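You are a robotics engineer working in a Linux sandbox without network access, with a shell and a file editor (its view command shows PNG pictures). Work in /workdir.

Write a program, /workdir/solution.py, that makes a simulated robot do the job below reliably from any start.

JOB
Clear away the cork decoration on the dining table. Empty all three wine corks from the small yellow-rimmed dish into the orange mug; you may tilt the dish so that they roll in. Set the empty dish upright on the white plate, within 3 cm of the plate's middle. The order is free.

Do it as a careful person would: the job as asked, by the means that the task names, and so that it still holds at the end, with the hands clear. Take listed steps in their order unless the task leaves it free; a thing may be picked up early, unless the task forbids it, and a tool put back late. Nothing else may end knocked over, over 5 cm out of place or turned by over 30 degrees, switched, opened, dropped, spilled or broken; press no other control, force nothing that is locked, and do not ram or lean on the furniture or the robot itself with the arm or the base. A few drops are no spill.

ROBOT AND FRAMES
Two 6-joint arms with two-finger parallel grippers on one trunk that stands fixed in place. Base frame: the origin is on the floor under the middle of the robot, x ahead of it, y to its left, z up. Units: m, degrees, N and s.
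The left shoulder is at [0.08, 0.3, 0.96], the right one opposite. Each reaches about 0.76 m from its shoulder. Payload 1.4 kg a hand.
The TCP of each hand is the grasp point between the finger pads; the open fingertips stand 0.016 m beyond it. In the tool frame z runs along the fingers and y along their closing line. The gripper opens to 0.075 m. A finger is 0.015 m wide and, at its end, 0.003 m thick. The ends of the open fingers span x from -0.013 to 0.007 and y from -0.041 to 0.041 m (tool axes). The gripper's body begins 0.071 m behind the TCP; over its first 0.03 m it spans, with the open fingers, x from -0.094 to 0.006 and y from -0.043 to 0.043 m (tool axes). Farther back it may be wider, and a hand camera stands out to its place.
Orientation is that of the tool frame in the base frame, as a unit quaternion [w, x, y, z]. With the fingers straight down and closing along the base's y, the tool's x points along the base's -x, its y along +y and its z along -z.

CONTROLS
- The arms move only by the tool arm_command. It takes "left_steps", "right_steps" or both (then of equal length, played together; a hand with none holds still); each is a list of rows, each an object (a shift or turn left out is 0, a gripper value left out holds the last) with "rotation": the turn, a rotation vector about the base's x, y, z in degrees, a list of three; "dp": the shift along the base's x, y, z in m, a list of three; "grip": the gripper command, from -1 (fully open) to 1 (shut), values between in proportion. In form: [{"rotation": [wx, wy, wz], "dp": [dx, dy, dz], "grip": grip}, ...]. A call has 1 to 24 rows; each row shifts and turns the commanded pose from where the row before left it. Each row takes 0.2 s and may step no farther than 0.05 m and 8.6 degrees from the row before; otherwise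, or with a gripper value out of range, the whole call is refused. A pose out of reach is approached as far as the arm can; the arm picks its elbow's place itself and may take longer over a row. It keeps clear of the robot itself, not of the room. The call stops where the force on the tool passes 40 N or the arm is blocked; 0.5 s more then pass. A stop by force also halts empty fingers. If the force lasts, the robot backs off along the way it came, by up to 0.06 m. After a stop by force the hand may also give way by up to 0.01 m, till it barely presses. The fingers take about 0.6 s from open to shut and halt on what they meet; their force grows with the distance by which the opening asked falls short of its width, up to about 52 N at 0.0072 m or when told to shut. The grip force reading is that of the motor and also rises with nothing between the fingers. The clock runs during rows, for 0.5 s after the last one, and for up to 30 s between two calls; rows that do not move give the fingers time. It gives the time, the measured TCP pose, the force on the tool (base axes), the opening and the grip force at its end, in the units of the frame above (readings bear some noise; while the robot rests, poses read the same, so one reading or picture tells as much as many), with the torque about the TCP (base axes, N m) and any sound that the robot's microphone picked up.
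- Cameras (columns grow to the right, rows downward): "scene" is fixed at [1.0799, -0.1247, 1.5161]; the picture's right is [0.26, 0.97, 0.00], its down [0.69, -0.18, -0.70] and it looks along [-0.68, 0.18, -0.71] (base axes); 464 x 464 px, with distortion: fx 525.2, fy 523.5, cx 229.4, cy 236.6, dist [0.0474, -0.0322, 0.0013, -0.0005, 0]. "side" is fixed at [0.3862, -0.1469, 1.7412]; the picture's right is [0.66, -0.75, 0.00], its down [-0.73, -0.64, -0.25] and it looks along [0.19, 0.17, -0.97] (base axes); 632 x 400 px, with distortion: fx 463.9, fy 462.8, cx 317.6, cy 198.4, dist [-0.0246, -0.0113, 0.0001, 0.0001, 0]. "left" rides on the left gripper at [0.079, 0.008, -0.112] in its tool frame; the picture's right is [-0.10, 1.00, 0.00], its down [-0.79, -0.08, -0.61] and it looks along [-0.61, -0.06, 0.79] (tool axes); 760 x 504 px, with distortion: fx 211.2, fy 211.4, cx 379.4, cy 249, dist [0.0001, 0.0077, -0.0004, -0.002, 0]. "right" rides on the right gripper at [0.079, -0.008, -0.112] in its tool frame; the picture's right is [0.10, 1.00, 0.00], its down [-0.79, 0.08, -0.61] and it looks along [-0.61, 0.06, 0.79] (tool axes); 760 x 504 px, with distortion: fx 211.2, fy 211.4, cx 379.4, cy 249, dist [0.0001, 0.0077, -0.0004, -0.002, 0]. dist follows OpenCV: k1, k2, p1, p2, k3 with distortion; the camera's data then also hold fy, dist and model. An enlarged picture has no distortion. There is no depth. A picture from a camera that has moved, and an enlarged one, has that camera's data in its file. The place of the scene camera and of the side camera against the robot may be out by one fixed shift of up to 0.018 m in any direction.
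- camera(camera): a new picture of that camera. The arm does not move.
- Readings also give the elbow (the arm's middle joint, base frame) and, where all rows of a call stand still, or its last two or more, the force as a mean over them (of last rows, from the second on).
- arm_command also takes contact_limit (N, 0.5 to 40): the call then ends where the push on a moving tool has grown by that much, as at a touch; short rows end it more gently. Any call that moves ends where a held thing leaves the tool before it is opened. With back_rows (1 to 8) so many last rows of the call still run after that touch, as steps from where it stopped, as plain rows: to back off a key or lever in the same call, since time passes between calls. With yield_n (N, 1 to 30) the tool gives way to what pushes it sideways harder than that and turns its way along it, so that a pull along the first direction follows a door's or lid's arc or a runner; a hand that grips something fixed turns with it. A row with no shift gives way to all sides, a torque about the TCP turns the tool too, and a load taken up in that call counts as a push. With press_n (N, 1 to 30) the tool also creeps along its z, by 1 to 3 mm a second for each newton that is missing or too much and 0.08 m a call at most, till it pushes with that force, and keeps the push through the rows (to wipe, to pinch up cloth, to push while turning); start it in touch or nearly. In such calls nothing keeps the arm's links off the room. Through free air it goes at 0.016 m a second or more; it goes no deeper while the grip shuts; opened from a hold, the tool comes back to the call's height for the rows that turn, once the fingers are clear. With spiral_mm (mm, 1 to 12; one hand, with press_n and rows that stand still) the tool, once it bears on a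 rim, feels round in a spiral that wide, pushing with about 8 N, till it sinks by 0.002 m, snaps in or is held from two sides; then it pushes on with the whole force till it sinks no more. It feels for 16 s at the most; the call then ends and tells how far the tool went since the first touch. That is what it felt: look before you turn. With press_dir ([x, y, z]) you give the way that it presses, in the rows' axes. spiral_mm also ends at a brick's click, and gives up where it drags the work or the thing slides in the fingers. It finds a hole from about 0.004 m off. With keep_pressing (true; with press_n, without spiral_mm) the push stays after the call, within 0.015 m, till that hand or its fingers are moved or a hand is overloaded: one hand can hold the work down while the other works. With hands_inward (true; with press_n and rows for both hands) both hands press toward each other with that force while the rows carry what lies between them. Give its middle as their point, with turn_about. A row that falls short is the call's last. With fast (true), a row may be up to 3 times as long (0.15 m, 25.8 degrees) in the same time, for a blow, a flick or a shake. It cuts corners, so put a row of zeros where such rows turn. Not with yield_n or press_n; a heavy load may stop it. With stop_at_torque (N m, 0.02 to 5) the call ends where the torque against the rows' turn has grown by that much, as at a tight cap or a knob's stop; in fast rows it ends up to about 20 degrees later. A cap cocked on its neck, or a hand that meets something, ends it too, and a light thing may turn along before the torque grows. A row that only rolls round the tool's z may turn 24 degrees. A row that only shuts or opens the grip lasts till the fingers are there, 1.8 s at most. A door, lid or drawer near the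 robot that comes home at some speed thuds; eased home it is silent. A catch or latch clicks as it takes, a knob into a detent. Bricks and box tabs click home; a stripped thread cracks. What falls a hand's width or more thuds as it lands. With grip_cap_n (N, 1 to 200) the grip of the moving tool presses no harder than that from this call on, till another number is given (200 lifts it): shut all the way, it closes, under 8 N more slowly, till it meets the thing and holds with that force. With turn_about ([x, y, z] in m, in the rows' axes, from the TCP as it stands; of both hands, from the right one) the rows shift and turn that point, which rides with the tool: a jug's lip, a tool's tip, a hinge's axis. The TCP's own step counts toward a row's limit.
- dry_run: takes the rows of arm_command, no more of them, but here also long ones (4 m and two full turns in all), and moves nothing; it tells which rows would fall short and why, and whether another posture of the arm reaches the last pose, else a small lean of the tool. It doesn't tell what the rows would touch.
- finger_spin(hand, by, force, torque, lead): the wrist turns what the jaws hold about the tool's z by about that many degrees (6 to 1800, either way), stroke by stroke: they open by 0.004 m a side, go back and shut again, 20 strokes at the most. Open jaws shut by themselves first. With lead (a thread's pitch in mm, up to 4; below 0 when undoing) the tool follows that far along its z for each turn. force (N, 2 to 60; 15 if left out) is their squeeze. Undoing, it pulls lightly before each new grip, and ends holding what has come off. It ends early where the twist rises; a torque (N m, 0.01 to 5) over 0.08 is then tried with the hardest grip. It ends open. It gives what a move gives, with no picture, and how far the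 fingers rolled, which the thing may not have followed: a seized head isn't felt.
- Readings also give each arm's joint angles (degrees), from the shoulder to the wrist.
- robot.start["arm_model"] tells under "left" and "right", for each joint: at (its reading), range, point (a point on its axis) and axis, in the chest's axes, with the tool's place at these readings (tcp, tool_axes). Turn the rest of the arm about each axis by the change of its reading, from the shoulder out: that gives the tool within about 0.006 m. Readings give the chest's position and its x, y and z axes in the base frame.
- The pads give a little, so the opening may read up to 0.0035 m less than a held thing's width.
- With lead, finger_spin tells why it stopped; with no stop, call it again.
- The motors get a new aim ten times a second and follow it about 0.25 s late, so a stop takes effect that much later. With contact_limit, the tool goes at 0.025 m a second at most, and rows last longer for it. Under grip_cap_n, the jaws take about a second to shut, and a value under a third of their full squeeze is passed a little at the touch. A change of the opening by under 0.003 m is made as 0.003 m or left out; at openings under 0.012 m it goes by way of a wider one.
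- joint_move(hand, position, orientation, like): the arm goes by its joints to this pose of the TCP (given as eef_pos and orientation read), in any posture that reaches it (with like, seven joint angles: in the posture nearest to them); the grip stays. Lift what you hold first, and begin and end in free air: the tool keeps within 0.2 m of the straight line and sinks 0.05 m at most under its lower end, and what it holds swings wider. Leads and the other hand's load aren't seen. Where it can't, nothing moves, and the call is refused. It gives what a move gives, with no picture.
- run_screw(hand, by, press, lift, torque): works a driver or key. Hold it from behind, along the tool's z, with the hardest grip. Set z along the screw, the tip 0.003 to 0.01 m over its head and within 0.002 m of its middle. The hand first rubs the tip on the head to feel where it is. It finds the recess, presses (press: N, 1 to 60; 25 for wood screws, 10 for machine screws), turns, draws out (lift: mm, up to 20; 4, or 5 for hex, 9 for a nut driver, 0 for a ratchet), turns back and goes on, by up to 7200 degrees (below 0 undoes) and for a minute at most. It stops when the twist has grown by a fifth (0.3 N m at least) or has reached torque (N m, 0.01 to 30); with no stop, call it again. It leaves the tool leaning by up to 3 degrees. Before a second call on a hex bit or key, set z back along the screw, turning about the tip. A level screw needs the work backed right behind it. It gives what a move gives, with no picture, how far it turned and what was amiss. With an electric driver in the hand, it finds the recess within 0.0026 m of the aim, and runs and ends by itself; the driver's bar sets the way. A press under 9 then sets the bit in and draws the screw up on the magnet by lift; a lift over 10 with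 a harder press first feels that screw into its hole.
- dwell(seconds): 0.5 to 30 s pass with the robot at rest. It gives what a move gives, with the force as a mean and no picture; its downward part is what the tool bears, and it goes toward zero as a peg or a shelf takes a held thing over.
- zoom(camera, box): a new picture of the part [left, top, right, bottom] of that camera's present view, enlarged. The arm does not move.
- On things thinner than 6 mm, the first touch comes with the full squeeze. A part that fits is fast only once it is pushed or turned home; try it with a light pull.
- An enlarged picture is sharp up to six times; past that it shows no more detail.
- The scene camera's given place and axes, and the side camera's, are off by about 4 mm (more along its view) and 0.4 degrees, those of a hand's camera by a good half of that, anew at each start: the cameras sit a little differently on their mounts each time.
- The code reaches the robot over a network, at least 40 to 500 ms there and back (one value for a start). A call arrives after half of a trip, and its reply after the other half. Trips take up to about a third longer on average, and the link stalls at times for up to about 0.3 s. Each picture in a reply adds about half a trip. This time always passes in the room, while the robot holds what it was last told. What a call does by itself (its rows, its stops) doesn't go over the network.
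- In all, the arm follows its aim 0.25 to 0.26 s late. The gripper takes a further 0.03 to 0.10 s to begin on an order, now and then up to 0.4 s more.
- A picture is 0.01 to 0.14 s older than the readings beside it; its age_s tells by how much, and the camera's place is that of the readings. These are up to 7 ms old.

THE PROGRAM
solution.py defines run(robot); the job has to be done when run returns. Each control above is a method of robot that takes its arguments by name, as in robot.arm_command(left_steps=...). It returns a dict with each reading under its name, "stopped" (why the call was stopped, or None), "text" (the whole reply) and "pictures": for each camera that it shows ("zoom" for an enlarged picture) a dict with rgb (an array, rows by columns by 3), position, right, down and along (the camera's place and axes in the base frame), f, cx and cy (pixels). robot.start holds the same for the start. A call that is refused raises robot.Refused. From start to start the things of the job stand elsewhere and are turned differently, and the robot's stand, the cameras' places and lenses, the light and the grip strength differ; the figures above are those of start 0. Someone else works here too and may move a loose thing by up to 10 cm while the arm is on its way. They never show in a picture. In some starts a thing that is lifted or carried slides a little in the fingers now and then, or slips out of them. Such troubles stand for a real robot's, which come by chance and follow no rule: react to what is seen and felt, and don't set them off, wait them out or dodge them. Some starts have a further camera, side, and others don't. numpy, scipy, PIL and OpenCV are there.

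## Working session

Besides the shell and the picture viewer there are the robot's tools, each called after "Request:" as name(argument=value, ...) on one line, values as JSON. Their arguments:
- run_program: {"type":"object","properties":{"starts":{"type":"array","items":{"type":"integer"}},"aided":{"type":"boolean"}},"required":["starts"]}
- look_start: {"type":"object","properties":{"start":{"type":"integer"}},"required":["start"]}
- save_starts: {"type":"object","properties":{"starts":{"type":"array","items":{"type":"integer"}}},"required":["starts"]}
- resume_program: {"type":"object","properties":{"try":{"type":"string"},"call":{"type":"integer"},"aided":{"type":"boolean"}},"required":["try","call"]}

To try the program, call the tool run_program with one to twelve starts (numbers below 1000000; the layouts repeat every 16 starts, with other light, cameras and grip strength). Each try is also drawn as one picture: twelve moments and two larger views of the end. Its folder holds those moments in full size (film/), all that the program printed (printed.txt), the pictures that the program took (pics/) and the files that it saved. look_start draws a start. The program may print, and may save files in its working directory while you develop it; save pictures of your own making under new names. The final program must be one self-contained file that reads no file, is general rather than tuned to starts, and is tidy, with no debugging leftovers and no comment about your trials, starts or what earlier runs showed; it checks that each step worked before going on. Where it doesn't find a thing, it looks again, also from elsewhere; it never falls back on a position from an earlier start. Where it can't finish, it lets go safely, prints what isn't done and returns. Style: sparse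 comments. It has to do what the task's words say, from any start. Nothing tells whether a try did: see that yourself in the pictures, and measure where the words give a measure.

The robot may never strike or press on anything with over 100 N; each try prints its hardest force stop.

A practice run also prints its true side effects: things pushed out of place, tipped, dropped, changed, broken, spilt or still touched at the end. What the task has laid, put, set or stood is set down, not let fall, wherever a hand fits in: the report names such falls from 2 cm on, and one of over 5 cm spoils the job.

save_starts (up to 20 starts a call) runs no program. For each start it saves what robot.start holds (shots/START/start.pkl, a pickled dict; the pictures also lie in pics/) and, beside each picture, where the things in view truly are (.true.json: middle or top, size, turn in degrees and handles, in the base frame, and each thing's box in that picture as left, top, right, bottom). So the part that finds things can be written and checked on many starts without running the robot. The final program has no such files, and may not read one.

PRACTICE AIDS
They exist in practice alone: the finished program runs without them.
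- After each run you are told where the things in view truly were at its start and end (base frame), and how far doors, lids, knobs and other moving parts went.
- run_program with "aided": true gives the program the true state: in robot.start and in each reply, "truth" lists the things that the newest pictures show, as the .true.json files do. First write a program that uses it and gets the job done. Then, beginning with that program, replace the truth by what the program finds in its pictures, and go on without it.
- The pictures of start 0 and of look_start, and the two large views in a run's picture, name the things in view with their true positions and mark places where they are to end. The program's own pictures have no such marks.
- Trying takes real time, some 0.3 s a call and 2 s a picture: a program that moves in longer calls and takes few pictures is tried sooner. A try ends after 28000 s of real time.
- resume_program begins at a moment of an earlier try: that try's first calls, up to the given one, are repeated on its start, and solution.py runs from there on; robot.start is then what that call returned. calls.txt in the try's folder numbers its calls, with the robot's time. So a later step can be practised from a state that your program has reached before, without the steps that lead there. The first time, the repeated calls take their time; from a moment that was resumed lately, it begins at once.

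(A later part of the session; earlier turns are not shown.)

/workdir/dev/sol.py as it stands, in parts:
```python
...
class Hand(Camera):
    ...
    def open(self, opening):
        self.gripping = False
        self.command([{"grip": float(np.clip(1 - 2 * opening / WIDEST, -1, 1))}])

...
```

```bash
cd /workdir; head -60 runs/023_start48/log.txt; ls runs/023_start48 runs/023_start48/pics | head -60
```

```text
1   go right [0.3933 -0.2281 1.05] off [0.8298 1.41 -1.7] [0.1602 0.4914 -0.2734]
2   go left [0.3922 0.2267 1.05] off [-0.2702 -2.4 -1.30] [0.0331 0.5801 0.0911]
4 height 0.7510 plate 0.9167
5 locate scene plate [0.6977 0.1535 0.7510]
5 locate scene glass [0.4840 0.2100 0.7510]
6 register right [-3.8 1.6 2.4] [-7.5 -3.5 1.5] {plate:1.00}
7 locate right dish [0.6966 -0.1751 0.7510]
8 locate right mug [0.4659 -0.0389 0.7510]
9 register left [0.3067 -3.1 -1.6] [1.22 -3.4 10.4] {plate:0.99}
9 observe (plate glass dish mug) 9
10   dish view scene [-5.3 -22.8 -19.1] [0.0000 0.0000 1.00] 0.0000
11   dish view right [-23.1 -4.9 16.8] [-0.0000 0.0000 1.0000] 1.00
12   dish view left [27.7 -3.9 -11.4] [0.0000 0.0000 1.00] 0.0000
13   go right [0.3590 -0.0902 1.05] off [-4.7 -4.5 -1.40] [0.0680 -0.0318 -0.1468]
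14   go left [0.3703 0.0839 1.06] off [-2.1 5.5 -2.2] [-0.1742 0.1611 0.2273]
17   on plate? scene Rim([0.7620 0.1954 0.7902] [-0.4079 -0.4609 0.7881] 0.3611)
19 register right [-4.2 0.3471 1.5] [-2.7 -2.0 -1.6] {plate:1.00}
20 locate right dish [0.6898 -0.1975 0.7510]
22 register left [-0.6377 -2.7 -1.48] [-3.1 -4.1 9.3] {plate:1.00}
23 locate left mug [0.5970 -0.1963 0.7510]
23 observe (plate glass dish mug) 2
24   dish view scene [-5.0 -23.0 -18.9] [0.0000 0.0000 1.00] 0.0000
25   dish view left [21.7 -1.47 -20.1] [0.0000 0.0000 1.00] 0.0000
26   go right [0.5020 -0.3748 1.05] off [1.6 5.5 2.5] [-0.3786 -0.5666 0.8318]
27   go left [0.5006 0.3686 1.06] off [0.6365 -5.2 2.8] [0.6201 -0.7625 -0.3067]
30   on plate? scene Rim([0.7476 0.2077 0.8119] [0.0302 -0.6684 0.7432] 0.3611)
32 locate scene mug [0.6085 -0.1998 0.7510]
33 register right [-2.3 2.6 3.1] [-6.1 -9.7 -3.1] {mug:1.00 plate:0.61}
35   on plate? right Rim([0.7028 0.0929 0.8124] [0.2231 -0.1036 0.9693] 0.4583)
36 register left [1.18 -2.7 -0.7263] [3.8 -7.4 13.2] {plate:1.00}
37   on plate? left Rim([0.6866 0.2067 0.7855] [-0.3700 -0.2498 0.8948] 0.3333)
37 observe (mug plate glass) 4
37 SETBACK not found: dish
38   go right [0.3897 -0.2433 1.05] off [3.3 -4.1 0.7007] [-0.1006 0.5815 -0.8436]
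39   go left [0.4008 0.2227 1.07] off [4.5 0.9900 0.9007] [-0.0701 0.2291 -0.0520]
42   on plate? scene Rim([0.7623 0.1957 0.7910] [-0.4055 -0.4648 0.7871] 0.3611)
44 register right [-2.8 1.8 3.3] [3.5 -15.4 -5.1] {mug:1.00 plate:1.00}
45 locate right dish [0.5182 0.0119 0.7510]
46 register left [-0.5282 -2.6 -0.4027] [9.5 -3.2 8.0] {dish:0.58 mug:0.75 plate:0.75}
46 observe (mug plate glass dish) 1
47   dish view scene [6.6 3.5 1.6] [0.0000 0.0000 1.0000] 0.8056
48   dish view right [-0.2508 -0.1642 0.0450] [0.0000 -0.0000 1.0000] 0.8750
49   dish view left [0.2589 -1.40 -1.31] [0.0000 0.0000 1.0000] 0.7778
49 corks 3 0.0043 (([0.5336 0.0259 0.7714] [-0.6738 0.7372 0.0500]) ([0.5123 0.0157 0.7679] [-0.6705 0.7410 0.0380]) ([0.5355 -0.0056 0.7861] [-0.5668 0.5970 0.5678]))
49 plan right -1.6 [0.5335 -0.0069 0.7927] 0.0390 [36.8 56.9 52.7 50.4 1.7 -82.7]
50   go left [0.4006 0.3691 1.06] off [-1.37 1.8 -0.2993] [-0.0734 0.2135 0.1188]
52   go right [0.5223 -0.0117 0.9043] off [-0.9743 1.45 3.3] [0.9212 0.1508 0.0161]
54 register right [-2.3 1.24 3.8] [8.8 -13.8 -3.6] {dish:0.81 plate:0.72}
55   go right [0.5254 -0.0133 0.8531] off [2.1 -0.1424 5.5] [0.0425 -0.1321 0.2103]
56   go right [0.5243 -0.0123 0.8408] off [1.02 0.8576 -0.3000] [-0.0821 -0.0844 0.3564]
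57   go right [0.5231 -0.0131 0.8336] off [-0.1806 0.0576 -0.3716] [-0.0022 0.0207 0.2151]
58   go right [0.5237 -0.0133 0.8308] off [0.4194 -0.1424 0.7884] [0.0015 -0.0506 -0.2077]
59   go right [0.5233 -0.0132 0.8280] off [0.0194 -0.0424 0.2000] [0.0204 -0.2091 -0.0563]
60   go right [0.5225 -0.0139 0.8241] off [-0.7806 -0.7424 -1.5] [-0.1678 0.1500 -0.0567]
62 register right [-3.1 0.9273 4.0] [6.2 -13.8 -0.6835] {dish:0.67 plate:0.74}
63   go right [0.5227 -0.0132 0.8127] off [-3.5 -1.9 -3.6] [-0.9685 0.2531 0.0034]
64   go right [0.5318 -0.0061 0.8065] off [2.0 3.0 1.9] [0.6431 -0.2106 -0.0822]
65   go right [0.5306 -0.0072 0.8000] off [-0.7316 0.9445 0.4151] [0.1046 0.2086 -0.1319]
66   go right [0.5312 -0.0086 0.7955] off [-1.02 -1.01 -1.21] [-0.1516 0.4945 -0.1848]
67   go right [0.5334 -0.0077 0.7939] off [0.1149 -0.7654 0.6282] [-0.1167 -0.1158 0.2337]
runs/023_start48:
calls.txt
film
film.png
log.txt
pics
printed.txt
record.pkl
solution.py

runs/023_start48/pics:
000_left.json
000_left.png
000_right.json
000_right.png
000_scene.json
000_scene.png
000_side.json
000_side.png
004_scene.json
004_scene.png
005_zoom.json
005_zoom.png
006_zoom.json
006_zoom.png
007_right.json
007_right.png
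008_zoom.json
008_zoom.png
009_zoom.json
009_zoom.png
010_left.json
010_left.png
012_zoom.json
012_zoom.png
013_zoom.json
013_zoom.png
014_zoom.json
014_zoom.png
018_scene.json
018_scene.png
019_zoom.json
019_zoom.png
020_zoom.json
020_zoom.png
021_zoom.json
021_zoom.png
022_right.json
022_right.png
023_zoom.json
023_zoom.png
024_zoom.json
024_zoom.png
026_left.json
026_left.png
027_zoom.json
027_zoom.png
028_zoom.json
028_zoom.png
029_zoom.json
```

```bash
cd /workdir/dev; cat p6_job.py
```

```text
# ---------------------------------------------------------------- looking

WORKSPACE = np.array([0.6, 0.05, 0.0]), 0.42
STANCES = ((12, 0.34), (35, 0.38), (-10, 0.45))
ASIDE = (-12, 0.34)
NEEDED = ("dish", "mug", "plate")


def onto_level(eye, point, height):
    return eye + (point - eye) * (height - eye[2]) / (point[2] - eye[2])


def crossing(eyes, points):
    """The point nearest to the sight lines from the eyes through the points."""
    sights = unit(np.array(points) - eyes)
    planes = np.eye(3) * 1.001 - sights[:, :, None] * sights[:, None]
    return np.linalg.solve(planes.sum(0), np.einsum("nij,nj->i", planes, points))


class Watch:
    """Keeps the table up to date from all cameras."""

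    def __init__(self, robot):
        self.table = Table()
        self.fixed = [Camera(robot, name, self.table) for name in ("scene", "side") if name in robot.start["pictures"]]
        self.hands = [Hand(robot, name, self.table) for name in ("right", "left")]
        self.views, self.first_views = {}, []

    def candidates(self, camera, view, name):
        """Likely centres of a rim: near where it was, anywhere else, and in closer looks."""
        table, (middle, half), (radius, height) = self.table, WORKSPACE, RIMS[name]
        if name in table.foot:
            yield from level_rims(view, name, table.rim(name), 0.14)
        yield from level_rims(view, name, middle + (table.height + height) * UP, half)
        if name in table.foot and name != "glass":
            yield from level_rims(camera.closeup(view, table.rim(name), radius + 0.06), name, table.rim(name), 0.08)
        if name == "dish" and "plate" in table.foot:
            middle = table.foot["plate"] + (WELL + height) * UP
            rim = leaning_dish(camera.closeup(view, middle, 0.15), middle, 0.12)
            log("  on plate?", camera.name, rim)  #D
            if rim.share > 0.5:
                yield rim.centre

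    def sight(self, camera, view, name):
        return next((centre for centre in self.candidates(camera, view, name)
                     if not self.table.mistaken(name, view.place, centre)), None)

    def measure_height(self, camera, view):
        """The table's height, from the apparent size of a rim."""
        for name in ("plate", "dish", "mug"):
            centre = self.sight(camera, view, name)
            if centre is not None:
                rim = fit_rim([camera.closeup(view, centre, RIMS[name][0])], name, centre, 0.02)
                self.table.height = rim.centre[2] - RIMS[name][1]
                log("height", self.table.height, name, rim.share)  #D
                return True
        return False

    def locate(self, camera, view, name):
        centre, table = self.sight(camera, view, name), self.table
        if centre is None:
            return False
        level = table.height + RIMS[name][1]
        centre = onto_level(view.place, centre, level)
        if name in table.foot and norm(centre - table.rim(name)) < 0.002:
            return True
        if name != "glass":
            rim = fit_rim([camera.closeup(view, centre, RIMS[name][0])], name, centre, 0.005)
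            centre = onto_level(view.place, rim.centre, level)
        table.foot[name] = centre - RIMS[name][1] * UP
        if name == "dish":
            table.dish_tilt = np.eye(3)
        log("locate", camera.name, name, table.foot[name])  #D
        return True

    def observe(self, names=tuple(RIMS)):
        """Find things anew with every camera; returns the names of those found."""
        found, self.views = [], {}
        for camera in self.fixed + self.hands:
            view = camera.look()
            if not self.table.foot:
                camera.registered = self.measure_height(camera, view)
            elif camera.doubt() and not camera.register(view, found) and not camera.registered:
                continue
            self.views[camera] = view
            found += [name for name in names if name not in found and self.locate(camera, view, name)]
        if "mug" in found:
            marks = sum(handle_marks(view, self.table.foot["mug"], BEARINGS) for view in self.views.values())
            self.table.handles = BEARINGS[marks > marks.max() - 0.25]
        log("observe", found, len(self.table.handles))  #D
        return found

    def observe_from(self, stance):
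        """Look with the hands out of the way; returns the names of the things that are needed but not found."""
        for hand in self.hands:
            hand.park(*stance)
        found = self.observe()
        return [name for name in NEEDED if name not in found]

    def survey(self):
        """Find the things and return the corks in the dish."""
        for stance in STANCES:
            missing = self.observe_from(stance)
            corks = None if missing else self.dish_corks()
            if corks is not None:
                self.first_views = self.first_views or list(self.views.values())
                return corks
        raise Setback(f"not found: {', '.join(missing or ['the corks'])}")

    def dish_closeups(self):
        """Close views of the dish, each moved to have it at its place; on the plate its tilt is measured."""
        table, sightings = self.table, []
        dish, on_plate = table.rim("dish"), table.dish_at_plate()
        for camera, view in self.views.items():
            if table.hidden(view.place, dish + circle(RIMS["dish"][0], 16), ("mug",)).mean() < 0.4:
                close = camera.closeup(view, dish, RIMS["dish"][0] + 0.03 * on_plate)
                rim = (leaning_dish(close, dish + WELL * UP, 0.045) if on_plate
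                       else fit_rim([close], "dish", seek_rim(close, "dish", dish, 0.012)[0], 0.01))
                sightings += [(close, rim)] if rim.share > 0.45 and right_colour(close, "dish", rim) else []
                log("  dish view", camera.name, (dish - rim.centre) * 1000, rim.normal, rim.share)  #D
        if on_plate and sightings:
            centre = crossing([view.place for view, _ in sightings], [rim.centre for _, rim in sightings])
            normal = unit(np.median([rim.normal for _, rim in sightings], 0))
            table.dish_tilt, table.foot["dish"] = tipping(UP, normal), centre - RIMS["dish"][1] * normal
            log("dish on plate", table.foot["dish"] - table.foot["plate"], normal)  #D
        for view, rim in sightings:
            view.place = view.place + table.rim("dish") - rim.centre
        return [view for view, _ in sightings]

    def dish_corks(self):
        """The corks in the upright dish, or None if the pictures leave doubt."""
        views, dish = self.dish_closeups(), self.table.rim("dish")
        if len(views) > 1 and not self.table.dish_upright():
            return []
        silhouettes = [seen for view in views if (seen := dish_silhouette(view, dish, self.table.hidden))]
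        if len(silhouettes) < 2:
            return None
        corks, misfit = corks_in_dish(silhouettes, dish)
        log("corks", len(silhouettes), misfit, [(c.centre, c.axis) for c in corks])  #D
        return corks if misfit < 0.12 else None

    def stray_corks(self, expected):
        """Corks outside the dish and the mug, confirmed in close views; if expected, sought from elsewhere too."""
        corks = []
        for stance in STANCES:
            if stance != STANCES[0]:
                self.observe_from(stance)
            for guess in islice(new_corks(self.views.values(), self.first_views, self.table.ground()), 6):
                outlines = [Outlines(camera.closeup(view, guess.centre, 0.035), guess.centre, 0.001)
                            for camera, view in self.views.items()]
                cork, score = seek_cork(outlines, guess, 0.006)
                log("  stray?", cork.centre, cork.axis, score, [seek_cork([o], cork, 0.003)[1] for o in outlines])  #D
                if score > 0.62 and all(norm(cork.centre - other.centre) > 0.022 for other in corks):
                    corks.append(cork)
            log("strays", len(corks), expected)  #D
            if corks or not expected:
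                break
        return corks

    def check_unmoved(self, *names):
        for camera in self.fixed:
            view = camera.look()
            for name, known in self.table.rims(*names).items():
                centre = next(level_rims(view, name, known, 0.13), None) if camera.registered else None
                if centre is not None and norm(onto_level(view.place, centre, known[2]) - known) > 0.009:
                    log("moved", camera.name, name, known, centre)  #D
                    raise Setback(f"the {name} has moved")

    def align(self, hand, name, others=NEEDED):
        """Correct the hand's pose by its camera, exactly so at one rim, and return the view."""
        view = hand.look()
        if name not in hand.register(view, dict.fromkeys((name, *others))) and not hand.register(view, [name]):
            raise Setback(f"the {name} is not where it was")
        error = self.table.rim(name) - fit_rim([view], name, self.table.rim(name), 0.004).centre
        hand.shift, view.place = hand.shift + error, view.place + error
        return view

    @staticmethod
    def align_to_cork(hand, cork):
        """Correct the hand's pose by its camera, exactly so at a stray cork."""
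        view = hand.look()
        hand.register(view)
        seen, score = seek_cork([Outlines(view, cork.centre, 0.0012)], cork, 0.012)
        log("align cork", (cork.centre - seen.centre) * 1000, score)  #D
        if score < 0.5:
            raise Setback("the cork is not where it was")
        hand.shift = hand.shift + cork.centre - seen.centre


# ---------------------------------------------------------------- the job

CORK_GRIP, DISH_GRIP = 20, 45
WALL = 0.006
LEANS = np.array([0, 5, -5, 10, -10])
ROUNDS, TRIES = 16, 3


def held_dish(view, hand, hold):
    """The rim of the dish in the hand, in the tool frame, found near an earlier estimate."""
    centre, normal = hand.axes @ hold.centre, hand.axes @ hold.normal
    steps = np.arange(-30, 31, 3.0)
    spins = turn(grid(steps, steps, steps[::2]))
    ring = centre + circle(RIMS["dish"][0], 40, normal)
    likeliest = spins[rim_score(view, "dish", hand.place + ring @ np.swapaxes(spins, 1, 2)).argmax()]
    rim = max((fit_rim([view], "dish", hand.place + spin @ centre, 0.005, spin @ normal, 8)
               for spin in (np.eye(3), likeliest)), key=lambda fit: fit.share)
    log("held dish", rim, turn_of(likeliest), (rim.centre - hand.place - centre) * 1000, hand.width)  #D
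    if rim.share < 0.4:
        raise Setback("the dish is not seen in the hand")
    return Rim((rim.centre - hand.place) @ hand.axes, rim.normal @ hand.axes, rim.share)


def level_hold(hand, hold, lean=0):
    """The TCP's offset from the dish's foot and the tool axes that have it level, or the hand steeper by lean."""
    normal = hand.axes @ hold.normal
    axes = tipping(turn(lean * unit(np.cross(hand.axes[:, 2], normal))) @ normal, UP) @ hand.axes
    return axes @ (RIMS["dish"][1] * hold.normal - hold.centre), axes


class Job:
    def __init__(self, robot):
        self.watch = Watch(robot)
        self.table, self.hands = self.watch.table, self.watch.hands
        self.troubles = Setback, robot.Refused
        self.failed = []
        self.in_dish, self.in_mug, self.released = CORKS, 0, 0
        self.dish_done = False

    def reach(self, plan, stray=None):
        """Bring the open fingers around what the plan aims at."""
        hand, standoff = plan.hand, plan.back(STANDOFF)
        for idle in self.hands:
            if idle is not hand:
                idle.park(*ASIDE)
        hand.open(plan.opening)
        hand.travel(standoff, plan.axes)
        self.watch.check_unmoved(*RIMS)
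        hand.register(hand.look())
        hand.lower(standoff, plan.axes)
        self.watch.check_unmoved(*RIMS)
        self.failed.append(plan)
        if stray:
            self.watch.align_to_cork(hand, stray)
        else:
            self.watch.align(hand, "plate" if self.table.dish_at_plate() else "dish")
        hand.ease(plan.place, plan.axes, plan.axes[:, 2], 0.008)

    def grasp(self, plan, width, give, force):
        hand = plan.hand
        hand.shut(force)
        log("shut", hand.width)  #D
        if not hand.holds(width, give):
            hand.open(plan.opening)
            hand.withdraw(STANDOFF)
            raise Setback("the fingers missed their hold")

    def choose_cork(self, corks):
        """The best grasp that can also bring its load to the mug, with that load; None if there is none."""
        options = []
        for hand, index in product(self.hands, range(len(corks))):
            plan = plan_cork(hand, self.table, corks, index, self.failed)
            if plan:
                load = load_of(plan, corks)
                drop = plan_drop(hand, self.table, load, plan.aim[1], self.failed)
                options += [(plan.score + drop.score, plan, load)] if drop else []
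        return max(options, key=lambda option: option[0])[1:] if options else None

    def move_cork(self, plan, load):
        hand, (cork, width) = plan.hand, plan.aim
        log("plan", hand.name, plan.score, plan.place, plan.opening, hand.linkage.joints(plan.place, plan.axes))  #D
        offset = plan.place - self.table.foot["dish"]
        self.reach(plan, None if self.in_dish else cork)
        self.grasp(plan, width, 0.003, CORK_GRIP)
        for _ in range(TRIES):
            try:
                self.drop_cork(hand, load, width)
                self.failed.clear()
                return
            except self.troubles as trouble:
                log("SETBACK", trouble)  #D
                if not hand.holds(width):
                    raise Setback("the cork has slipped out") from trouble
                hand.rise()
                self.watch.observe()
        back = self.table.foot["dish"] + offset + 0.004 * UP if self.in_dish else plan.place + 0.003 * UP
        hand.travel(back, plan.axes)
        hand.register(hand.look())
        hand.lower(back, plan.axes)
        raise Setback("the cork could not be brought to the mug")

    def drop_cork(self, hand, load, width):
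        plan = plan_drop(hand, self.table, load, width, self.failed)
        if plan is None:
            raise Setback("the mug is out of reach")
        log("drop", plan.score, plan.place, hand.linkage.joints(plan.place, plan.axes), hand.width)  #D
        hand.travel(plan.place, plan.axes)
        self.watch.check_unmoved("mug", "glass")
        hand.register(hand.look(), ("mug", "plate"))
        hand.lower(plan.place + 0.025 * UP, plan.axes)
        self.failed.append(plan)
        self.watch.align(hand, "mug", ("plate",))
        hand.ease(plan.place, plan.axes, -UP, 0.006)
        self.watch.check_unmoved("mug")
        hand.register(hand.look(), ["mug"])
        log("release", (hand.place - plan.place) * 1000, hand.width)  #D
        if not hand.holds(width) or norm((hand.place - plan.place)[:2]) > 0.008:
            raise Setback("the cork is not over the mug")
        hand.open(plan.opening)
        self.released = len(load)
        hand.rise()

    def move_dish(self):
        table = self.table
        plans = [plan for hand in self.hands if (plan := plan_dish(hand, table, self.failed))]
        if not plans:
            raise Setback("the dish can't be reached")
        plan = max(plans, key=lambda plan: plan.score)
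        hand = plan.hand
        log("plan dish", hand.name, plan.score, plan.place, hand.linkage.joints(plan.place, plan.axes))  #D
        self.reach(plan)
        hold = Rim((table.rim("dish") - hand.place) @ hand.axes, table.dish_tilt[:, 2] @ hand.axes)
        self.grasp(plan, WALL, WALL, DISH_GRIP)
        target = table.foot.pop("dish")
        try:
            hand.ease(hand.place + 0.015 * UP, hand.axes, UP, 0.02)
            for _ in range(TRIES):
                try:
                    hold = held_dish(hand.look(), hand, hold)
                    target = self.set_dish(hand, hold)
                    break
                except self.troubles as trouble:
                    log("SETBACK", trouble)  #D
                    if not hand.holds(WALL):
                        raise Setback("the dish has slipped out") from trouble
                    self.watch.observe(("mug", "plate", "glass"))
            else:
                target = self.set_dish_anywhere(hand, hold)
            hand.open(PINCH_RELEASE)
            hand.withdraw(RETREAT)
        finally:
            table.foot["dish"] = target

    def set_dish(self, hand, hold):
        """Carry the dish low and level to the plate and lower it till it stands; returns its foot's place."""
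        table = self.table
        holds = [level_hold(hand, hold, lean) for lean in LEANS]
        scores, places, turned = plan_setting(hand, table, *map(np.array, zip(*holds)))
        k = (scores - 0.8 * np.abs(LEANS)).argmax()
        if not np.isfinite(scores[k]):
            raise Setback("the plate is out of reach with this hold")
        (offset, axes), setting = holds[k], Plan(scores[k], hand, places[k], turned[k], PINCH_RELEASE)
        target = setting.place - setting.axes @ axes.T @ offset
        way = plan_carry(hand, table, offset, axes, hand.place - offset, setting)
        log("setting", setting.score, scores, setting.place, hand.linkage.joints(setting.place, setting.axes), way[6][0])  #D
        hand.ease(*way[0], UP)
        for part in (way[1:3], way[3:8], way[8:]):
            hand.go(*part, stride=0.02)
        self.watch.check_unmoved("plate")
        for height, spare in ((0.01, 0.012), (-0.004, 0.005)):
            hold = held_dish(self.watch.align(hand, "plate"), hand, hold)
            offset, axes = level_hold(hand, hold, LEANS[k])
            hand.ease(target + offset + height * UP, axes, -UP, spare)
        hold = held_dish(self.watch.align(hand, "plate"), hand, hold)
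        foot = hand.place + hand.axes @ (hold.centre - RIMS["dish"][1] * hold.normal)
        log("set", (foot - target) * 1000)  #D
        if foot[2] > target[2] + 0.005:
            raise Setback("the dish does not stand yet")
        return foot

    def set_dish_anywhere(self, hand, hold):
        """Lower the dish onto what lies under it."""
        offset, axes = level_hold(hand, hold)
        foot = (hand.place - offset) * [1, 1, 0] + self.table.height * UP
        while self.table.distance(foot + circle(BOWL_OUTER[1, 0], 12), ("plate",)).min() < 0:
            foot += 0.001 * UP
        hand.ease(foot + offset, axes, -UP)
        return foot

    def take_stock(self):
        """The corks to fetch next: those in the dish, or else any that have gone astray."""
        corks = self.watch.survey()
        self.in_mug += np.clip(self.in_dish - len(corks), 0, self.released) if self.in_dish else self.released
        self.in_dish, self.released = len(corks), 0
        corks = corks or self.watch.stray_corks(self.in_mug < CORKS)
        self.in_mug = min(self.in_mug, CORKS - len(corks))
        return corks

    def step(self):
        """Do the next thing that the pictures ask for; False when there is none."""
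        corks = self.take_stock()
        self.dish_done = self.table.dish_placed()
        if choice := self.choose_cork(corks):
            self.move_cork(*choice)
        elif not self.dish_done:
            self.move_dish()
        else:
            return False
        return True

    def free_hands(self):
        for hand in self.hands:
            if hand.place[2] < self.table.height + 0.07:
                if hand.gripping:
                    hand.open(max(hand.width, 0.01) + 0.008)
                hand.withdraw(STANDOFF)
            hand.rise()

    def run(self):
        for remaining in range(ROUNDS, -1, -1):
            try:
                self.free_hands()
                if not remaining or not self.step():
                    break
            except self.troubles as trouble:
                print(f"Setback: {trouble}")
                log("SETBACK", trouble)  #D
        log("DONE", self.in_mug, self.dish_done)  #D
        if self.in_mug < CORKS:
            print(f"Not done: only {self.in_mug} of the {CORKS} corks are known to be in the mug.")
        if not self.dish_done:
            print("Not done: the dish was not seen upright in the middle of the plate.")


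def run(robot):
    Job(robot).run()
```

```bash
cd /workdir/dev; cat p5_hand.py; echo ------; cat t_first2.py; echo -----; cat t_fixcol.py; echo ----; cat build.sh; cat wrap.py
```

```text
# ---------------------------------------------------------------- cameras and hands

class Setback(Exception):
    """A step did not go as planned; the job looks again and goes on from what it sees."""


class Camera:
    """A camera and the correction that brings its pictures into line with the table."""

    def __init__(self, robot, name, table):
        self.robot, self.name, self.table = robot, name, table
        self.pivot = np.array(robot.start["pictures"][name]["position"], float)
        self.gains = white_balance(robot.start["pictures"][name]["rgb"])
        self.spin, self.shift = np.eye(3), np.zeros(3)
        self.registered = False

    def doubt(self):
        """How far the correction may be out, in metres and degrees; None once it is final."""
        return None if self.registered else (0.012, 0.5)

    def corrected(self, picture):
        view = View(picture, self.gains)
        view.place = self.pivot + self.shift + self.spin @ (view.place - self.pivot)
        view.axes = self.spin @ view.axes
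        return view

    def look(self):
        return self.corrected(self.robot.camera(camera=self.name)["pictures"][self.name])

    def closeup(self, view, centre, radius):
        """An enlarged picture of a level disc; the view itself if the disc is hardly in it."""
        outline = view.project(centre + circle(radius + 0.012))
        if view.shows(outline).mean() < 0.5:
            return view
        low, high = np.maximum(outline.min(0), 0), np.minimum(outline.max(0), view.size)
        box = [int(value) for value in (*low, *high)]
        return self.corrected(self.robot.zoom(camera=self.name, box=box)["pictures"]["zoom"])

    def register(self, view, names=RIMS):
        """Correct this camera and its view by the known rims; returns the names of those it matched."""
        rims, pivot = list(self.table.landmarks(view.place, names).items()), self.pivot + self.shift
        spin, shift, shares = np.eye(3), np.zeros(3), {}
        for first in range(len(rims)):
            match = match_rims(view, dict(rims[first:] + rims[:first]), pivot, *self.doubt())
            if sum(match[2].values()) > sum(shares.values()):
                spin, shift, shares = match
            if len(shares) == len(rims):
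                break
        view.place, view.axes = pivot + shift + spin @ (view.place - pivot), spin @ view.axes
        self.spin, self.shift = spin @ self.spin, self.shift + shift
        self.registered |= len(shares) > 1
        log("register", self.name, turn_of(self.spin), self.shift * 1000, shares)  #D
        return list(shares)


class Hand(Camera):
    """An arm. Its camera's correction also turns the pose that it reads into its true pose."""

    def __init__(self, robot, name, table):
        super().__init__(robot, name, table)
        self.linkage = Linkage(robot.start["arm_model"][name], np.array(robot.start["chest position"]))
        self.gripping = False
        self.note(robot.start)

    def doubt(self):
        return (0.006, 1.8) if self.registered else (0.012, 3.5)

    def note(self, reply):
        w, x, y, z = reply[f"{self.name}_orientation"]
        self.read_axes = Rotation.from_quat([x, y, z, w]).as_matrix()
        self.pivot = np.array(reply[f"{self.name}_eef_pos"], float)
        self.width = reply[f"{self.name}_grip_width"]

    @property
    def place(self):
        return self.pivot + self.shift

    @property
    def axes(self):
        return self.spin @ self.read_axes

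    def joints(self):
        return self.linkage.joints(self.pivot, self.read_axes)

    def margin(self, places, axes):
        return self.linkage.margin(places - self.shift, self.spin.T @ axes)

    def command(self, rows, **options):
        for first in range(0, len(rows), 24):
            reply = self.robot.arm_command(**{f"{self.name}_steps": rows[first:first + 24]}, **options)
            self.note(reply)
            if reply["stopped"]:
                raise Setback(f"{self.name} hand: {reply['stopped']}")

    def go(self, *poses, stride=0.025):
        """Move through TCP poses in rows no longer than the stride."""
        rows, place, axes = [], self.place, self.axes
        for next_place, next_axes in poses:
            shift, spin = next_place - place, turn_of(next_axes @ axes.T) @ self.spin
            count = int(np.ceil(max(norm(shift) / stride, norm(spin) / (280 * stride), 1)))
            rows += [{"dp": (shift / count).tolist(), "rotation": (spin / count).tolist()}] * count
            place, axes = next_place, next_axes
        self.command(rows)
        log("  go", self.name, self.place, "off", (self.place - place) * 1000, turn_of(self.axes @ axes.T))  #D

    def ease(self, place, axes, direction, spare=0.012):
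        """Close in on a pose along a direction, in ever shorter moves that never turn back.

        Friction leaves each move some millimetres undone; spare limits how much is made up in all.
        """
        budget = (place - self.place) @ direction + spare
        while (left := (place - self.place) @ direction) > 0.001 and budget > 0:
            step = min(max(0.45 * left, 0.003), left, 0.012)
            self.go((place - (left - step) * direction, axes), stride=0.003)
            budget -= max(step, 0.002)

    def lower(self, place, axes):
        """Come straight down to a pose from travel height."""
        self.go((over(place, self.place[2]), axes), (place + 0.022 * UP, axes), stride=0.012)
        self.ease(place, axes, -UP)
        if norm(self.place - place) > 0.02:
            raise Setback(f"the {self.name} hand has fallen short")

    def rise(self):
        height = self.table.height + TRAVEL
        for _ in range(2):
            if self.place[2] < height - 0.008:
                self.go((over(self.place, height + 0.005), self.axes), stride=0.015)

    def travel(self, place, axes):
        """Go over the things, by the joints, to above a pose."""
        self.rise()
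        height = self.table.height + TRAVEL
        start, end = self.joints(), self.linkage.joints(over(place, height) - self.shift, self.spin.T @ axes)
        count = int(max(np.abs(end - start).max() / 5, norm(over(place, height) - self.place) / 0.02)) + 1
        places, turned = self.linkage.pose(np.linspace(start, end, count + 1)[1:])
        self.go(*zip(over(places + self.shift, height), self.spin @ turned), stride=0.03)

    def park(self, inward=12, radius=0.34):
        """Wait high and near the shoulder, with the camera on the table."""
        heading = -inward * np.sign(self.linkage.base[1])
        place = self.linkage.base + turn(heading * UP) @ [radius, 0, 0]
        place[2] = self.table.height + 0.3
        if norm(place - self.pivot) > 0.03:
            self.travel(place + self.shift, self.spin @ leaning(heading, 38, 0))

    def withdraw(self, distance):
        """Back out along the fingers, then rise."""
        place, axes = self.place, self.axes
        self.ease(place - 0.025 * axes[:, 2], axes, -axes[:, 2], 0.02)
        self.go((place - distance * axes[:, 2], axes), stride=0.012)
        self.rise()

    def holds(self, width, give=0.007):
        self.command([{}])
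        return max(width - give, 0.0015) < self.width < width + 0.006

    def open(self, opening):
        self.gripping = False
        self.command([{"grip": float(np.clip(1 - 2 * opening / WIDEST, -1, 1))}])

    def shut(self, force):
        self.gripping = True
        self.command([{"grip": 1.0}, {}, {}, {}], grip_cap_n=force)


------
import sys,glob,pickle; sys.path.insert(0,'..')
import sol; from sol import *
from tools import load,truth
from multiprocessing import Pool
sol.log=lambda *a: None
def one(a):
    i,cast=a; st=load(i)
    for p in st['pictures'].values(): p['rgb']=np.uint8(np.minimum(p['rgb']*np.array(cast),255))
    class R: start=st
    T={t['name']:t for t in truth(i)}
    out=[]
    for cam in ('scene','side'):
        if cam not in st['pictures']: continue
        w=Watch(R); c=[c for c in w.fixed if c.name==cam][0]; w.fixed=[c]; w.hands=[]
        c.look=lambda:c.corrected(st['pictures'][cam]); c.closeup=lambda v,*a:v
        found=w.observe(); out.append((i,cam,{n:w.table.foot[n] for n in found}))
    return out
if __name__=='__main__':
    I=list(range(16))+list(range(100,120)); base=None
    for cast in ((1,1,1),(1.12,1,0.89),(0.89,1,1.12),(1.1,1,1.1),(0.9,1,0.9)):
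        with Pool(2) as p: res=sum(p.map(one,[(i,cast) for i in I]),[])
        base=base or res
        miss=[(i,c,n) for i,c,f in res for n in NEEDED if n not in f]
        far=[(i,c,n,round(norm(f[n]-b[2][n])*1000)) for (i,c,f),b in zip(res,base) for n in f if n in b[2] and norm((f[n]-b[2][n])[:2])>0.01]
        print(cast,len(res),'missing',miss,'glass',sum('glass' in f for _,_,f in res),'far',far)
-----
import sys,glob,re,pickle; sys.path.insert(0,'..')
import sol; from sol import *
from tools import *
from multiprocessing import Pool
D,S=pickle.load(open('dish.pkl','rb'))
J={}
for e in D:
    if e['n']<40 and not e['run'].startswith('009'): J[e['run'].split('start')[1]]=(S[e['run']],e['foot'])
for i in list(range(16))+list(range(100,120)):
    from cal2 import rims
    R=rims(truth(i)); J[str(i)]=(load(i)['pictures'],{n:R[n]-RIMS[n][1]*UP for n in ('dish','mug')})
def one(s):
    P,foot=J[s]; out=[]
    for cam in ('scene','side'):
        if cam not in P: continue
        for name in ('dish','mug'):
            row=[]
            for g in (np.ones(3),white_balance(P[cam]['rgb'])):
                v=View(P[cam],g); c=foot[name]+RIMS[name][1]*UP
                centres,scores=rim_map(v,name,c,0.04); k=scores.argmax(); rim=fit_rim([v],name,centres[k],0.02)
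                band=v.project(rim.centre+circle(RIMS[name][0]+0.0018)); col=v.sample(v.tint,band)>0.1
                row+=[scores.max(),rim.share,np.median(v.sample(v.yellow,band)[col]),abs(rim.centre[2]-c[2])]
            out.append((s,cam,name,np.array(row)))
    return out
if __name__=='__main__':
    with Pool(2) as p: res=sum(p.map(one,list(J)),[])
    np.set_printoptions(precision=3,suppress=True,linewidth=200)
    for cam in ('scene','side'):
        for name in ('dish','mug'):
            A=np.array([r[3] for r in res if r[1:3]==(cam,name)]); print(cam,name,len(A)); print(np.percentile(A,[0,3,50,97,100],axis=0))
----
cd /workdir/dev
cat p[0-9]_*.py > body.py
cat body.py wrap.py > sol.py; echo "NO_SIDE = ${NO_SIDE:-False}" >> sol.py; echo "FAULT = \"${FAULT:-}\"" >> sol.py
grep -v '#D$' body.py > final.py
[ "$1" = dev ] && cp sol.py ../solution.py
[ "$1" = final ] && cp final.py ../solution.py
true


# ======== development wrapper
import pickle as _pk, time as _tm, traceback as _tb
_LOG = [None]; _STATE = {"clock": 0, "n": 0}
def _fmt(x):
    if isinstance(x, np.ndarray): return "[" + " ".join(_fmt(v) for v in x) + "]"
    if isinstance(x, (float, np.floating)): return "%.1f" % x if abs(x) >= 1.5 else "%.4f" % x if abs(x) < 1 else "%.2f" % x
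    if isinstance(x, dict): return "{" + " ".join("%s:%.2f" % kv for kv in x.items()) + "}"
    if isinstance(x, (list, tuple)): return "(" + " ".join(_fmt(v) for v in x) + ")"
    if isinstance(x, Rim): return "Rim" + _fmt((x.centre, x.normal, x.share))
    return str(x)
def log(*a):
    line = "%d " % _STATE["n"] + " ".join(_fmt(x) for x in a)
    if _LOG[0] is None: print(line)
    else: _LOG[0].write(line + "\n"); _LOG[0].flush()
class _Recorder:
    def __init__(self, robot):
        self.robot, self.Refused = robot, robot.Refused
        self.start = dict(robot.start)
        if NO_SIDE: self.start["pictures"] = {k: v for k, v in robot.start["pictures"].items() if k != "side"}
        self.file = open("record.pkl", "wb"); _pk.dump(self.start, self.file)
    def __getattr__(self, name):
        def call(**k):
            r = getattr(self.robot, name)(**k); _STATE["n"] += 1
            _pk.dump((name, k, r), self.file); self.file.flush()
            if r.get("stopped"): log("STOPPED", r["stopped"])
            if name == "arm_command":
                heard = [l for l in r["text"].split("\n") if "sound" in l.lower() or "hear" in l.lower()]
                if heard: log("HEARD", heard)
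            return r
        return call
_run = run
def run(robot):
    _LOG[0] = open("log.txt", "w"); t = _tm.process_time()
    try: _run(_Recorder(robot))
    except Exception: log(_tb.format_exc()); print(_tb.format_exc()[-600:])
    log("cpu", _tm.process_time() - t)


FAULT = None
_drop = Job.drop_cork
_faults = [0, 0]
def _faulty_drop(self, hand, load, width):
    if "cork" in FAULT and not _faults[0]:
        _faults[0] = 1
        rnd = np.random.default_rng(int(abs(hand.robot.start["left_eef_pos"][0]) * 1e4) + int(abs(hand.pivot[1]) * 1e4))
        plan = plan_drop(hand, self.table, load, width, [])
        hand.rise()
        share = rnd.uniform(0.25, 0.8)
        at = hand.place + share * (over(plan.place, hand.place[2]) - hand.place) + rnd.normal(0, 0.02, 3) * [1, 1, 0]
        hand.go((at, hand.axes))
        hand.open(0.06); hand.shut(20)
        log("FAULT", share, at)
        raise Setback("injected slip")
    if "blind" in FAULT and _faults[0] < 3:
        _faults[0] += 1
        _open = hand.open
        def refuse(*a): raise Setback("injected blindness")
        self.watch.align = refuse
        try: return _drop(self, hand, load, width)
        finally: del self.watch.align
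    return _drop(self, hand, load, width)
Job.drop_cork = _faulty_drop
_set = Job.set_dish
def _faulty_set(self, hand, hold):
    if "dish" in FAULT and not _faults[1]:
        _faults[1] = 1
        rnd = np.random.default_rng(int(abs(hand.robot.start["left_eef_pos"][0]) * 1e4) + int(abs(hand.pivot[1]) * 1e4))
        offset, axes = level_hold(hand, hold)
        scores, places, turned = plan_setting(hand, self.table, offset[None], axes[None])
        if not np.isfinite(scores[0]): return _set(self, hand, hold)
        way = plan_carry(hand, self.table, offset, axes, hand.place - offset, Plan(0, hand, places[0], turned[0], 0))
        k = int(rnd.integers(6, 12))
        hand.ease(*way[0], UP); hand.go(*way[1:k + 1], stride=0.02)
        hand.open(0.03); hand.go((hand.place - 0.02 * hand.axes[:, 2], hand.axes)); hand.shut(45)
        log("FAULT", k, hand.place)
        raise Setback("injected slip")
    if "reach" in FAULT and _faults[1] < 3:
        _faults[1] += 1
        raise Setback("injected out of reach")
    if "lean" in FAULT: LEANS[:] = -10
    return _set(self, hand, hold)
Job.set_dish = _faulty_set
```

```bash
cd /workdir/dev; cat p4_plan.py | sed -n 1,175p; cat replay.py; cat t_one.py
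```

```text
# ---------------------------------------------------------------- shapes and reach

class Turned:
    """Signed distance from a round body that stands on the table."""

    CELL = 0.0005

    def __init__(self, profile):
        solid = np.zeros((500, 400), np.uint8)
        cv2.fillPoly(solid, [np.round((np.asarray(profile) + [0, 0.03]) / self.CELL).astype(np.int32)], 1)
        self.field = self.CELL * (cv2.distanceTransform(1 - solid, cv2.DIST_L2, 5)
                                  - cv2.distanceTransform(solid, cv2.DIST_L2, 5))

    def distance(self, offsets):
        row = np.clip((offsets[..., 2] + 0.03) / self.CELL + 0.5, 0, 499).astype(int)
        column = np.minimum(np.hypot(offsets[..., 0], offsets[..., 1]) / self.CELL + 0.5, 399).astype(int)
        return self.field[row, column]


BODIES = {
    "dish": Turned(np.vstack([BOWL_INNER, BOWL_OUTER[::-1]])),
    "mug": Turned([[0, 0], [0.0385, 0], [0.0385, 0.09], [0.034, 0.09], [0.034, 0.045], [0, 0.045]]),
    "plate": Turned([[0, 0], [0.055, 0], [0.09, 0.018], *PLATE_TOP[::-1]]),
    "glass": Turned([[0, 0], [0.036, 0], [0.036, 0.1], [0, 0.1]]),
}
TALL = ("mug", "glass")
BEARINGS = circle(1, 36)


class Table:
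    """Where the things stand."""

    def __init__(self):
        self.height = USUAL_TABLE_HEIGHT
        self.foot = {}
        self.handles = BEARINGS
        self.dish_tilt = np.eye(3)

    def rim(self, name):
        return self.foot[name] + RIMS[name][1] * (self.dish_tilt[:, 2] if name == "dish" else UP)

    def rims(self, *names):
        return {name: self.rim(name) for name in names if name in self.foot}

    def dish_at_plate(self):
        return "plate" in self.foot and norm((self.foot["dish"] - self.foot["plate"])[:2]) < 0.14

    def dish_upright(self):
        return self.dish_tilt[2, 2] > np.cos(np.radians(10))

    def dish_placed(self):
        return self.dish_upright() and norm((self.foot["dish"] - self.foot["plate"])[:2]) < 0.022

    def mistaken(self, name, eye, centre):
        """Whether what looks like the dish's rim is in line with the mug's, or the other way round."""
        other = {"dish": "mug", "mug": "dish"}.get(name)
        return other in self.foot and norm(np.cross(unit(centre - eye), self.rim(other) - eye)) < 0.015

    def ground(self, radius=0.36):
        """Points on the table and the plate, all around the dish and the mug."""
        side = np.arange(-radius, radius, 0.004)
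        offsets = grid(side, side, [0.0])
        points = (self.foot["dish"] + self.foot["mug"]) / 2 + offsets[norm(offsets) < radius]
        points[:, 2] = self.height + np.interp(norm((points - self.foot["plate"])[:, :2]), *PLATE_TOP.T, right=0)
        return points[np.minimum(*(norm((points - self.foot[name])[:, :2]) for name in ("dish", "mug"))) > 0.046]

    def landmarks(self, eye, names):
        """The rims, out of those named, that are level and not mostly hidden from an eye."""
        rims = {}
        for name, centre in self.rims(*names).items():
            if name == "glass" or name == "dish" and self.dish_at_plate():
                continue
            if name == "mug" or self.hidden(eye, centre + circle(RIMS[name][0], 16), ("mug",)).mean() < 0.5:
                rims[name] = centre
        return rims

    def distance(self, points, names):
        gap = np.full(points.shape[:-1], 1.0)
        for name in names:
            if name == "top":
                gap = np.minimum(gap, points[..., 2] - self.height)
            elif name in self.foot:
                offsets = points - self.foot[name]
                gap = np.minimum(gap, BODIES[name].distance(offsets @ self.dish_tilt if name == "dish" else offsets))
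                if name == "mug":
                    gap = np.minimum(gap, self.handle_distance(offsets))
        return gap

    def handle_distance(self, offsets):
        along = (offsets @ self.handles.T).max(-1)
        aside = np.sqrt(np.maximum(norm(offsets[..., :2]) ** 2 - along ** 2, 0))
        flat = corner_distance(np.abs(along - 0.057) - 0.02, aside - 0.012)
        return corner_distance(flat, offsets[..., 2] - 0.083)

    def hidden(self, eyes, points, names=TALL):
        """Whether a tall thing stands between each eye and point."""
        sight = unit(eyes - points)
        steps = np.arange(0.01, 0.2, 0.006).reshape((-1,) + (1,) * sight.ndim)
        return self.distance(points + steps * sight, names).min(0) < 0.003


# Sections of a finger in the tool frame: z, x from, x to, thickness.
FINGER = np.array([[0.016, -0.003, 0.005, 0.003], [0.008, -0.008, 0.007, 0.004], [0, -0.013, 0.008, 0.005],
                   [-0.015, -0.024, 0.008, 0.009], [-0.03, -0.038, 0.008, 0.016], [-0.045, -0.056, 0.008, 0.021],
                   [-0.06, -0.088, 0.008, 0.024], [-0.075, -0.09, 0.008, 0.024]])
FINGER_POINTS = np.array([
    [x, y, z] for z in (0.016, 0.012, 0.007, 0.001, -0.006, -0.014, -0.023, -0.034, -0.046, -0.06, -0.075)
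    for low, high, thick in [[np.interp(-z, -FINGER[:, 0], FINGER[:, k]) for k in (1, 2, 3)]]
    for x in np.linspace(low, high, 3 if z > -0.02 else 4) for y in (0, thick)])
BODY_POINTS = np.vstack([
    grid(np.linspace(-0.094, 0.008, 4), np.linspace(-0.05, 0.05, 4), [-0.072, -0.095]),
    *[circle(radius, 10) + [-0.044, 0, z] for radius, z in ((0.035, -0.12), (0.06, -0.15), (0.06, -0.19))],
    grid([0.072, 0.1], [-0.02, 0.02], [-0.105, -0.135]), grid([0.01, 0.03, 0.05], [0.0], [-0.122])])
CAMERA = np.array([0.079, 0.0, -0.112])
WIDEST = 0.075


def finger_points(opening):
    one = FINGER_POINTS + [0, opening / 2, 0]
    return np.vstack([one, one * [1, -1, 1]])


def hand_points(opening):
    return np.vstack([finger_points(opening), BODY_POINTS])


def placed(points, places, axes):
    """Tool-frame points at each of the poses."""
    return places[..., None, :] + points @ np.swapaxes(axes, -1, -2)


def frames(y, z):
    return np.stack([np.cross(y, z), y, z], -1)


def leaning(heading, pitch, roll, lean=0):
    """Tool axes: fingers down, tipped outward by pitch along the heading, sideways by lean, and rolled."""
    angles = np.stack(np.broadcast_arrays(heading, 180 - np.asarray(pitch), lean, roll), -1)
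    spin = Rotation.from_euler("ZYX", angles[..., :3], degrees=True).as_matrix()
    return spin @ turn(angles[..., 3:] * UP)


class Linkage:
    """An arm's kinematics: heading, three pitch joints, wrist yaw and roll, in degrees."""

    def __init__(self, model, chest):
        point, axis = np.array(model["point"]) + chest, np.array(model["axis"])
        tcp, tool = np.array(model["tcp"]) + chest, np.array(model["tool_axes"]).T
        wrist = point[6] + axis[6] * ((point[5] - point[6]) @ axis[6])
        self.base = np.array([*point[0][:2], point[1][2]])
        self.offset = norm(point[1] - self.base)
        self.links = norm(np.diff([point[1], point[3], point[4], wrist], axis=0))
        self.wrist = (wrist - tcp) @ tool
        ranges = np.array(model["range"])[[0, 1, 3, 4, 5, 6]]
        self.limits = ranges - ranges.mean(1, keepdims=True)
        pitch_zero = np.array(model["at"])[[1, 3, 4]] - self.joints(tcp, tool)[1:4]
        self.limits[1:4] = ranges[1:4] - pitch_zero[:, None]
        self.limits[2, 0] = 18

    def heading(self, point):
        return np.degrees(np.arctan2(point[..., 1] - self.base[1], point[..., 0] - self.base[0]))

    def joints(self, places, axes):
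        wrist = places + axes @ self.wrist
        heading = self.heading(wrist)
        local = turn(-heading[..., None] * UP) @ axes
        pitch = np.arctan2(local[..., 0, 2], local[..., 2, 2]) % (2 * np.pi)
        yaw, roll = -np.arcsin(np.clip(local[..., 1, 2], -1, 1)), np.arctan2(local[..., 1, 0], local[..., 1, 1])
        upper, fore, short = self.links
        out = norm((wrist - self.base)[..., :2]) - self.offset - short * np.sin(pitch)
        rise = wrist[..., 2] - self.base[2] - short * np.cos(pitch)
        bend = np.arccos(np.clip((out ** 2 + rise ** 2 - upper ** 2 - fore ** 2) / (2 * upper * fore), -1, 1))
        shoulder = np.arctan2(out, rise) - np.arctan2(fore * np.sin(bend), upper + fore * np.cos(bend))
        return np.stack([heading, *np.degrees([shoulder, bend, pitch - shoulder - bend, yaw, roll])], -1)

import pickle, numpy as np, sys
def records(path):
    f=open(path+'/record.pkl','rb'); start=pickle.load(f); L=[]
    while True:
        try: L.append(pickle.load(f))
        except EOFError: return start,L
class End(BaseException): pass
class Replay:
    class Refused(Exception): pass
    def __init__(s,path,stop=None):
        s.start,s.L=records(path); s.i=0; s.stop=stop or len(s.L)
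    def __getattr__(s,name):
        def call(**k):
            import sol
            if s.i>=s.stop or s.L[s.i][0]!=name: raise End((s.i,name))
            s.i+=1; sol._STATE['n']=s.i; return s.L[s.i-1][2]
        return call
import sol; from sol import *; from replay import *
from PIL import Image
sol.log=lambda *a: None
run,N=sys.argv[1],int(sys.argv[2])
_seek=sol.seek_rim; _edges=sol.rim_edges; marks=[]
def seek(view,name,guess,span):
    c,s=_seek(view,name,guess,span)
    if sol._STATE['n']==N:
        print(name,'span %.3f score %.2f'%(span,s),((c-guess)*1000).round(1),right_colour(view,name,Rim(c,UP)))
        if name=='dish' and not marks:
            im=cv2.resize(np.uint8(view.rgb),None,fx=3,fy=3); marks.append(im)
            for pts,col in ((view.project(guess+circle(0.0464)),(0,0,255)),(view.project(c+circle(0.0464)),(0,255,0))):
                for u in pts: cv2.circle(im,tuple(int(x) for x in u*3+1),2,col,-1)
            w=cv2.resize(np.uint8(view.white*255),None,fx=3,fy=3); u=(view.project(c)*3).astype(int)
            sl=np.s_[max(u[1]-300,0):u[1]+300,max(u[0]-350,0):u[0]+350]
            Image.fromarray(np.hstack([im[sl],np.dstack([w[sl]]*3)])).save('../pics/a.png')
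    return c,s
def edges(view,name,outline,reach):
    r=_edges(view,name,outline,reach)
    if sol._STATE['n']==N and name=='dish': print('   edges',reach,r[2].sum())
    return r
sol.seek_rim=seek; sol.rim_edges=edges
try: Job(Replay('../runs/'+run,N)).run()
except End as e: pass
```

```bash
cd /workdir; python3 -c "
from PIL import Image
ims=[Image.open('runs/023_start48/pics/'+n).convert('RGB') for n in ('004_scene.png','007_right.png','008_zoom.png','009_zoom.png')]
ims=[i.resize((int(i.width*420/i.height),420)) for i in ims]
W=ims[0].width+ims[1].width
o=Image.new('RGB',(max(W,ims[2].width+ims[3].width),840)); o.paste(ims[0],(0,0)); o.paste(ims[1],(ims[0].width,0)); o.paste(ims[2],(0,420)); o.paste(ims[3],(ims[2].width,420)); o.save('pics/a.png')"
```

```text
(no output)
```

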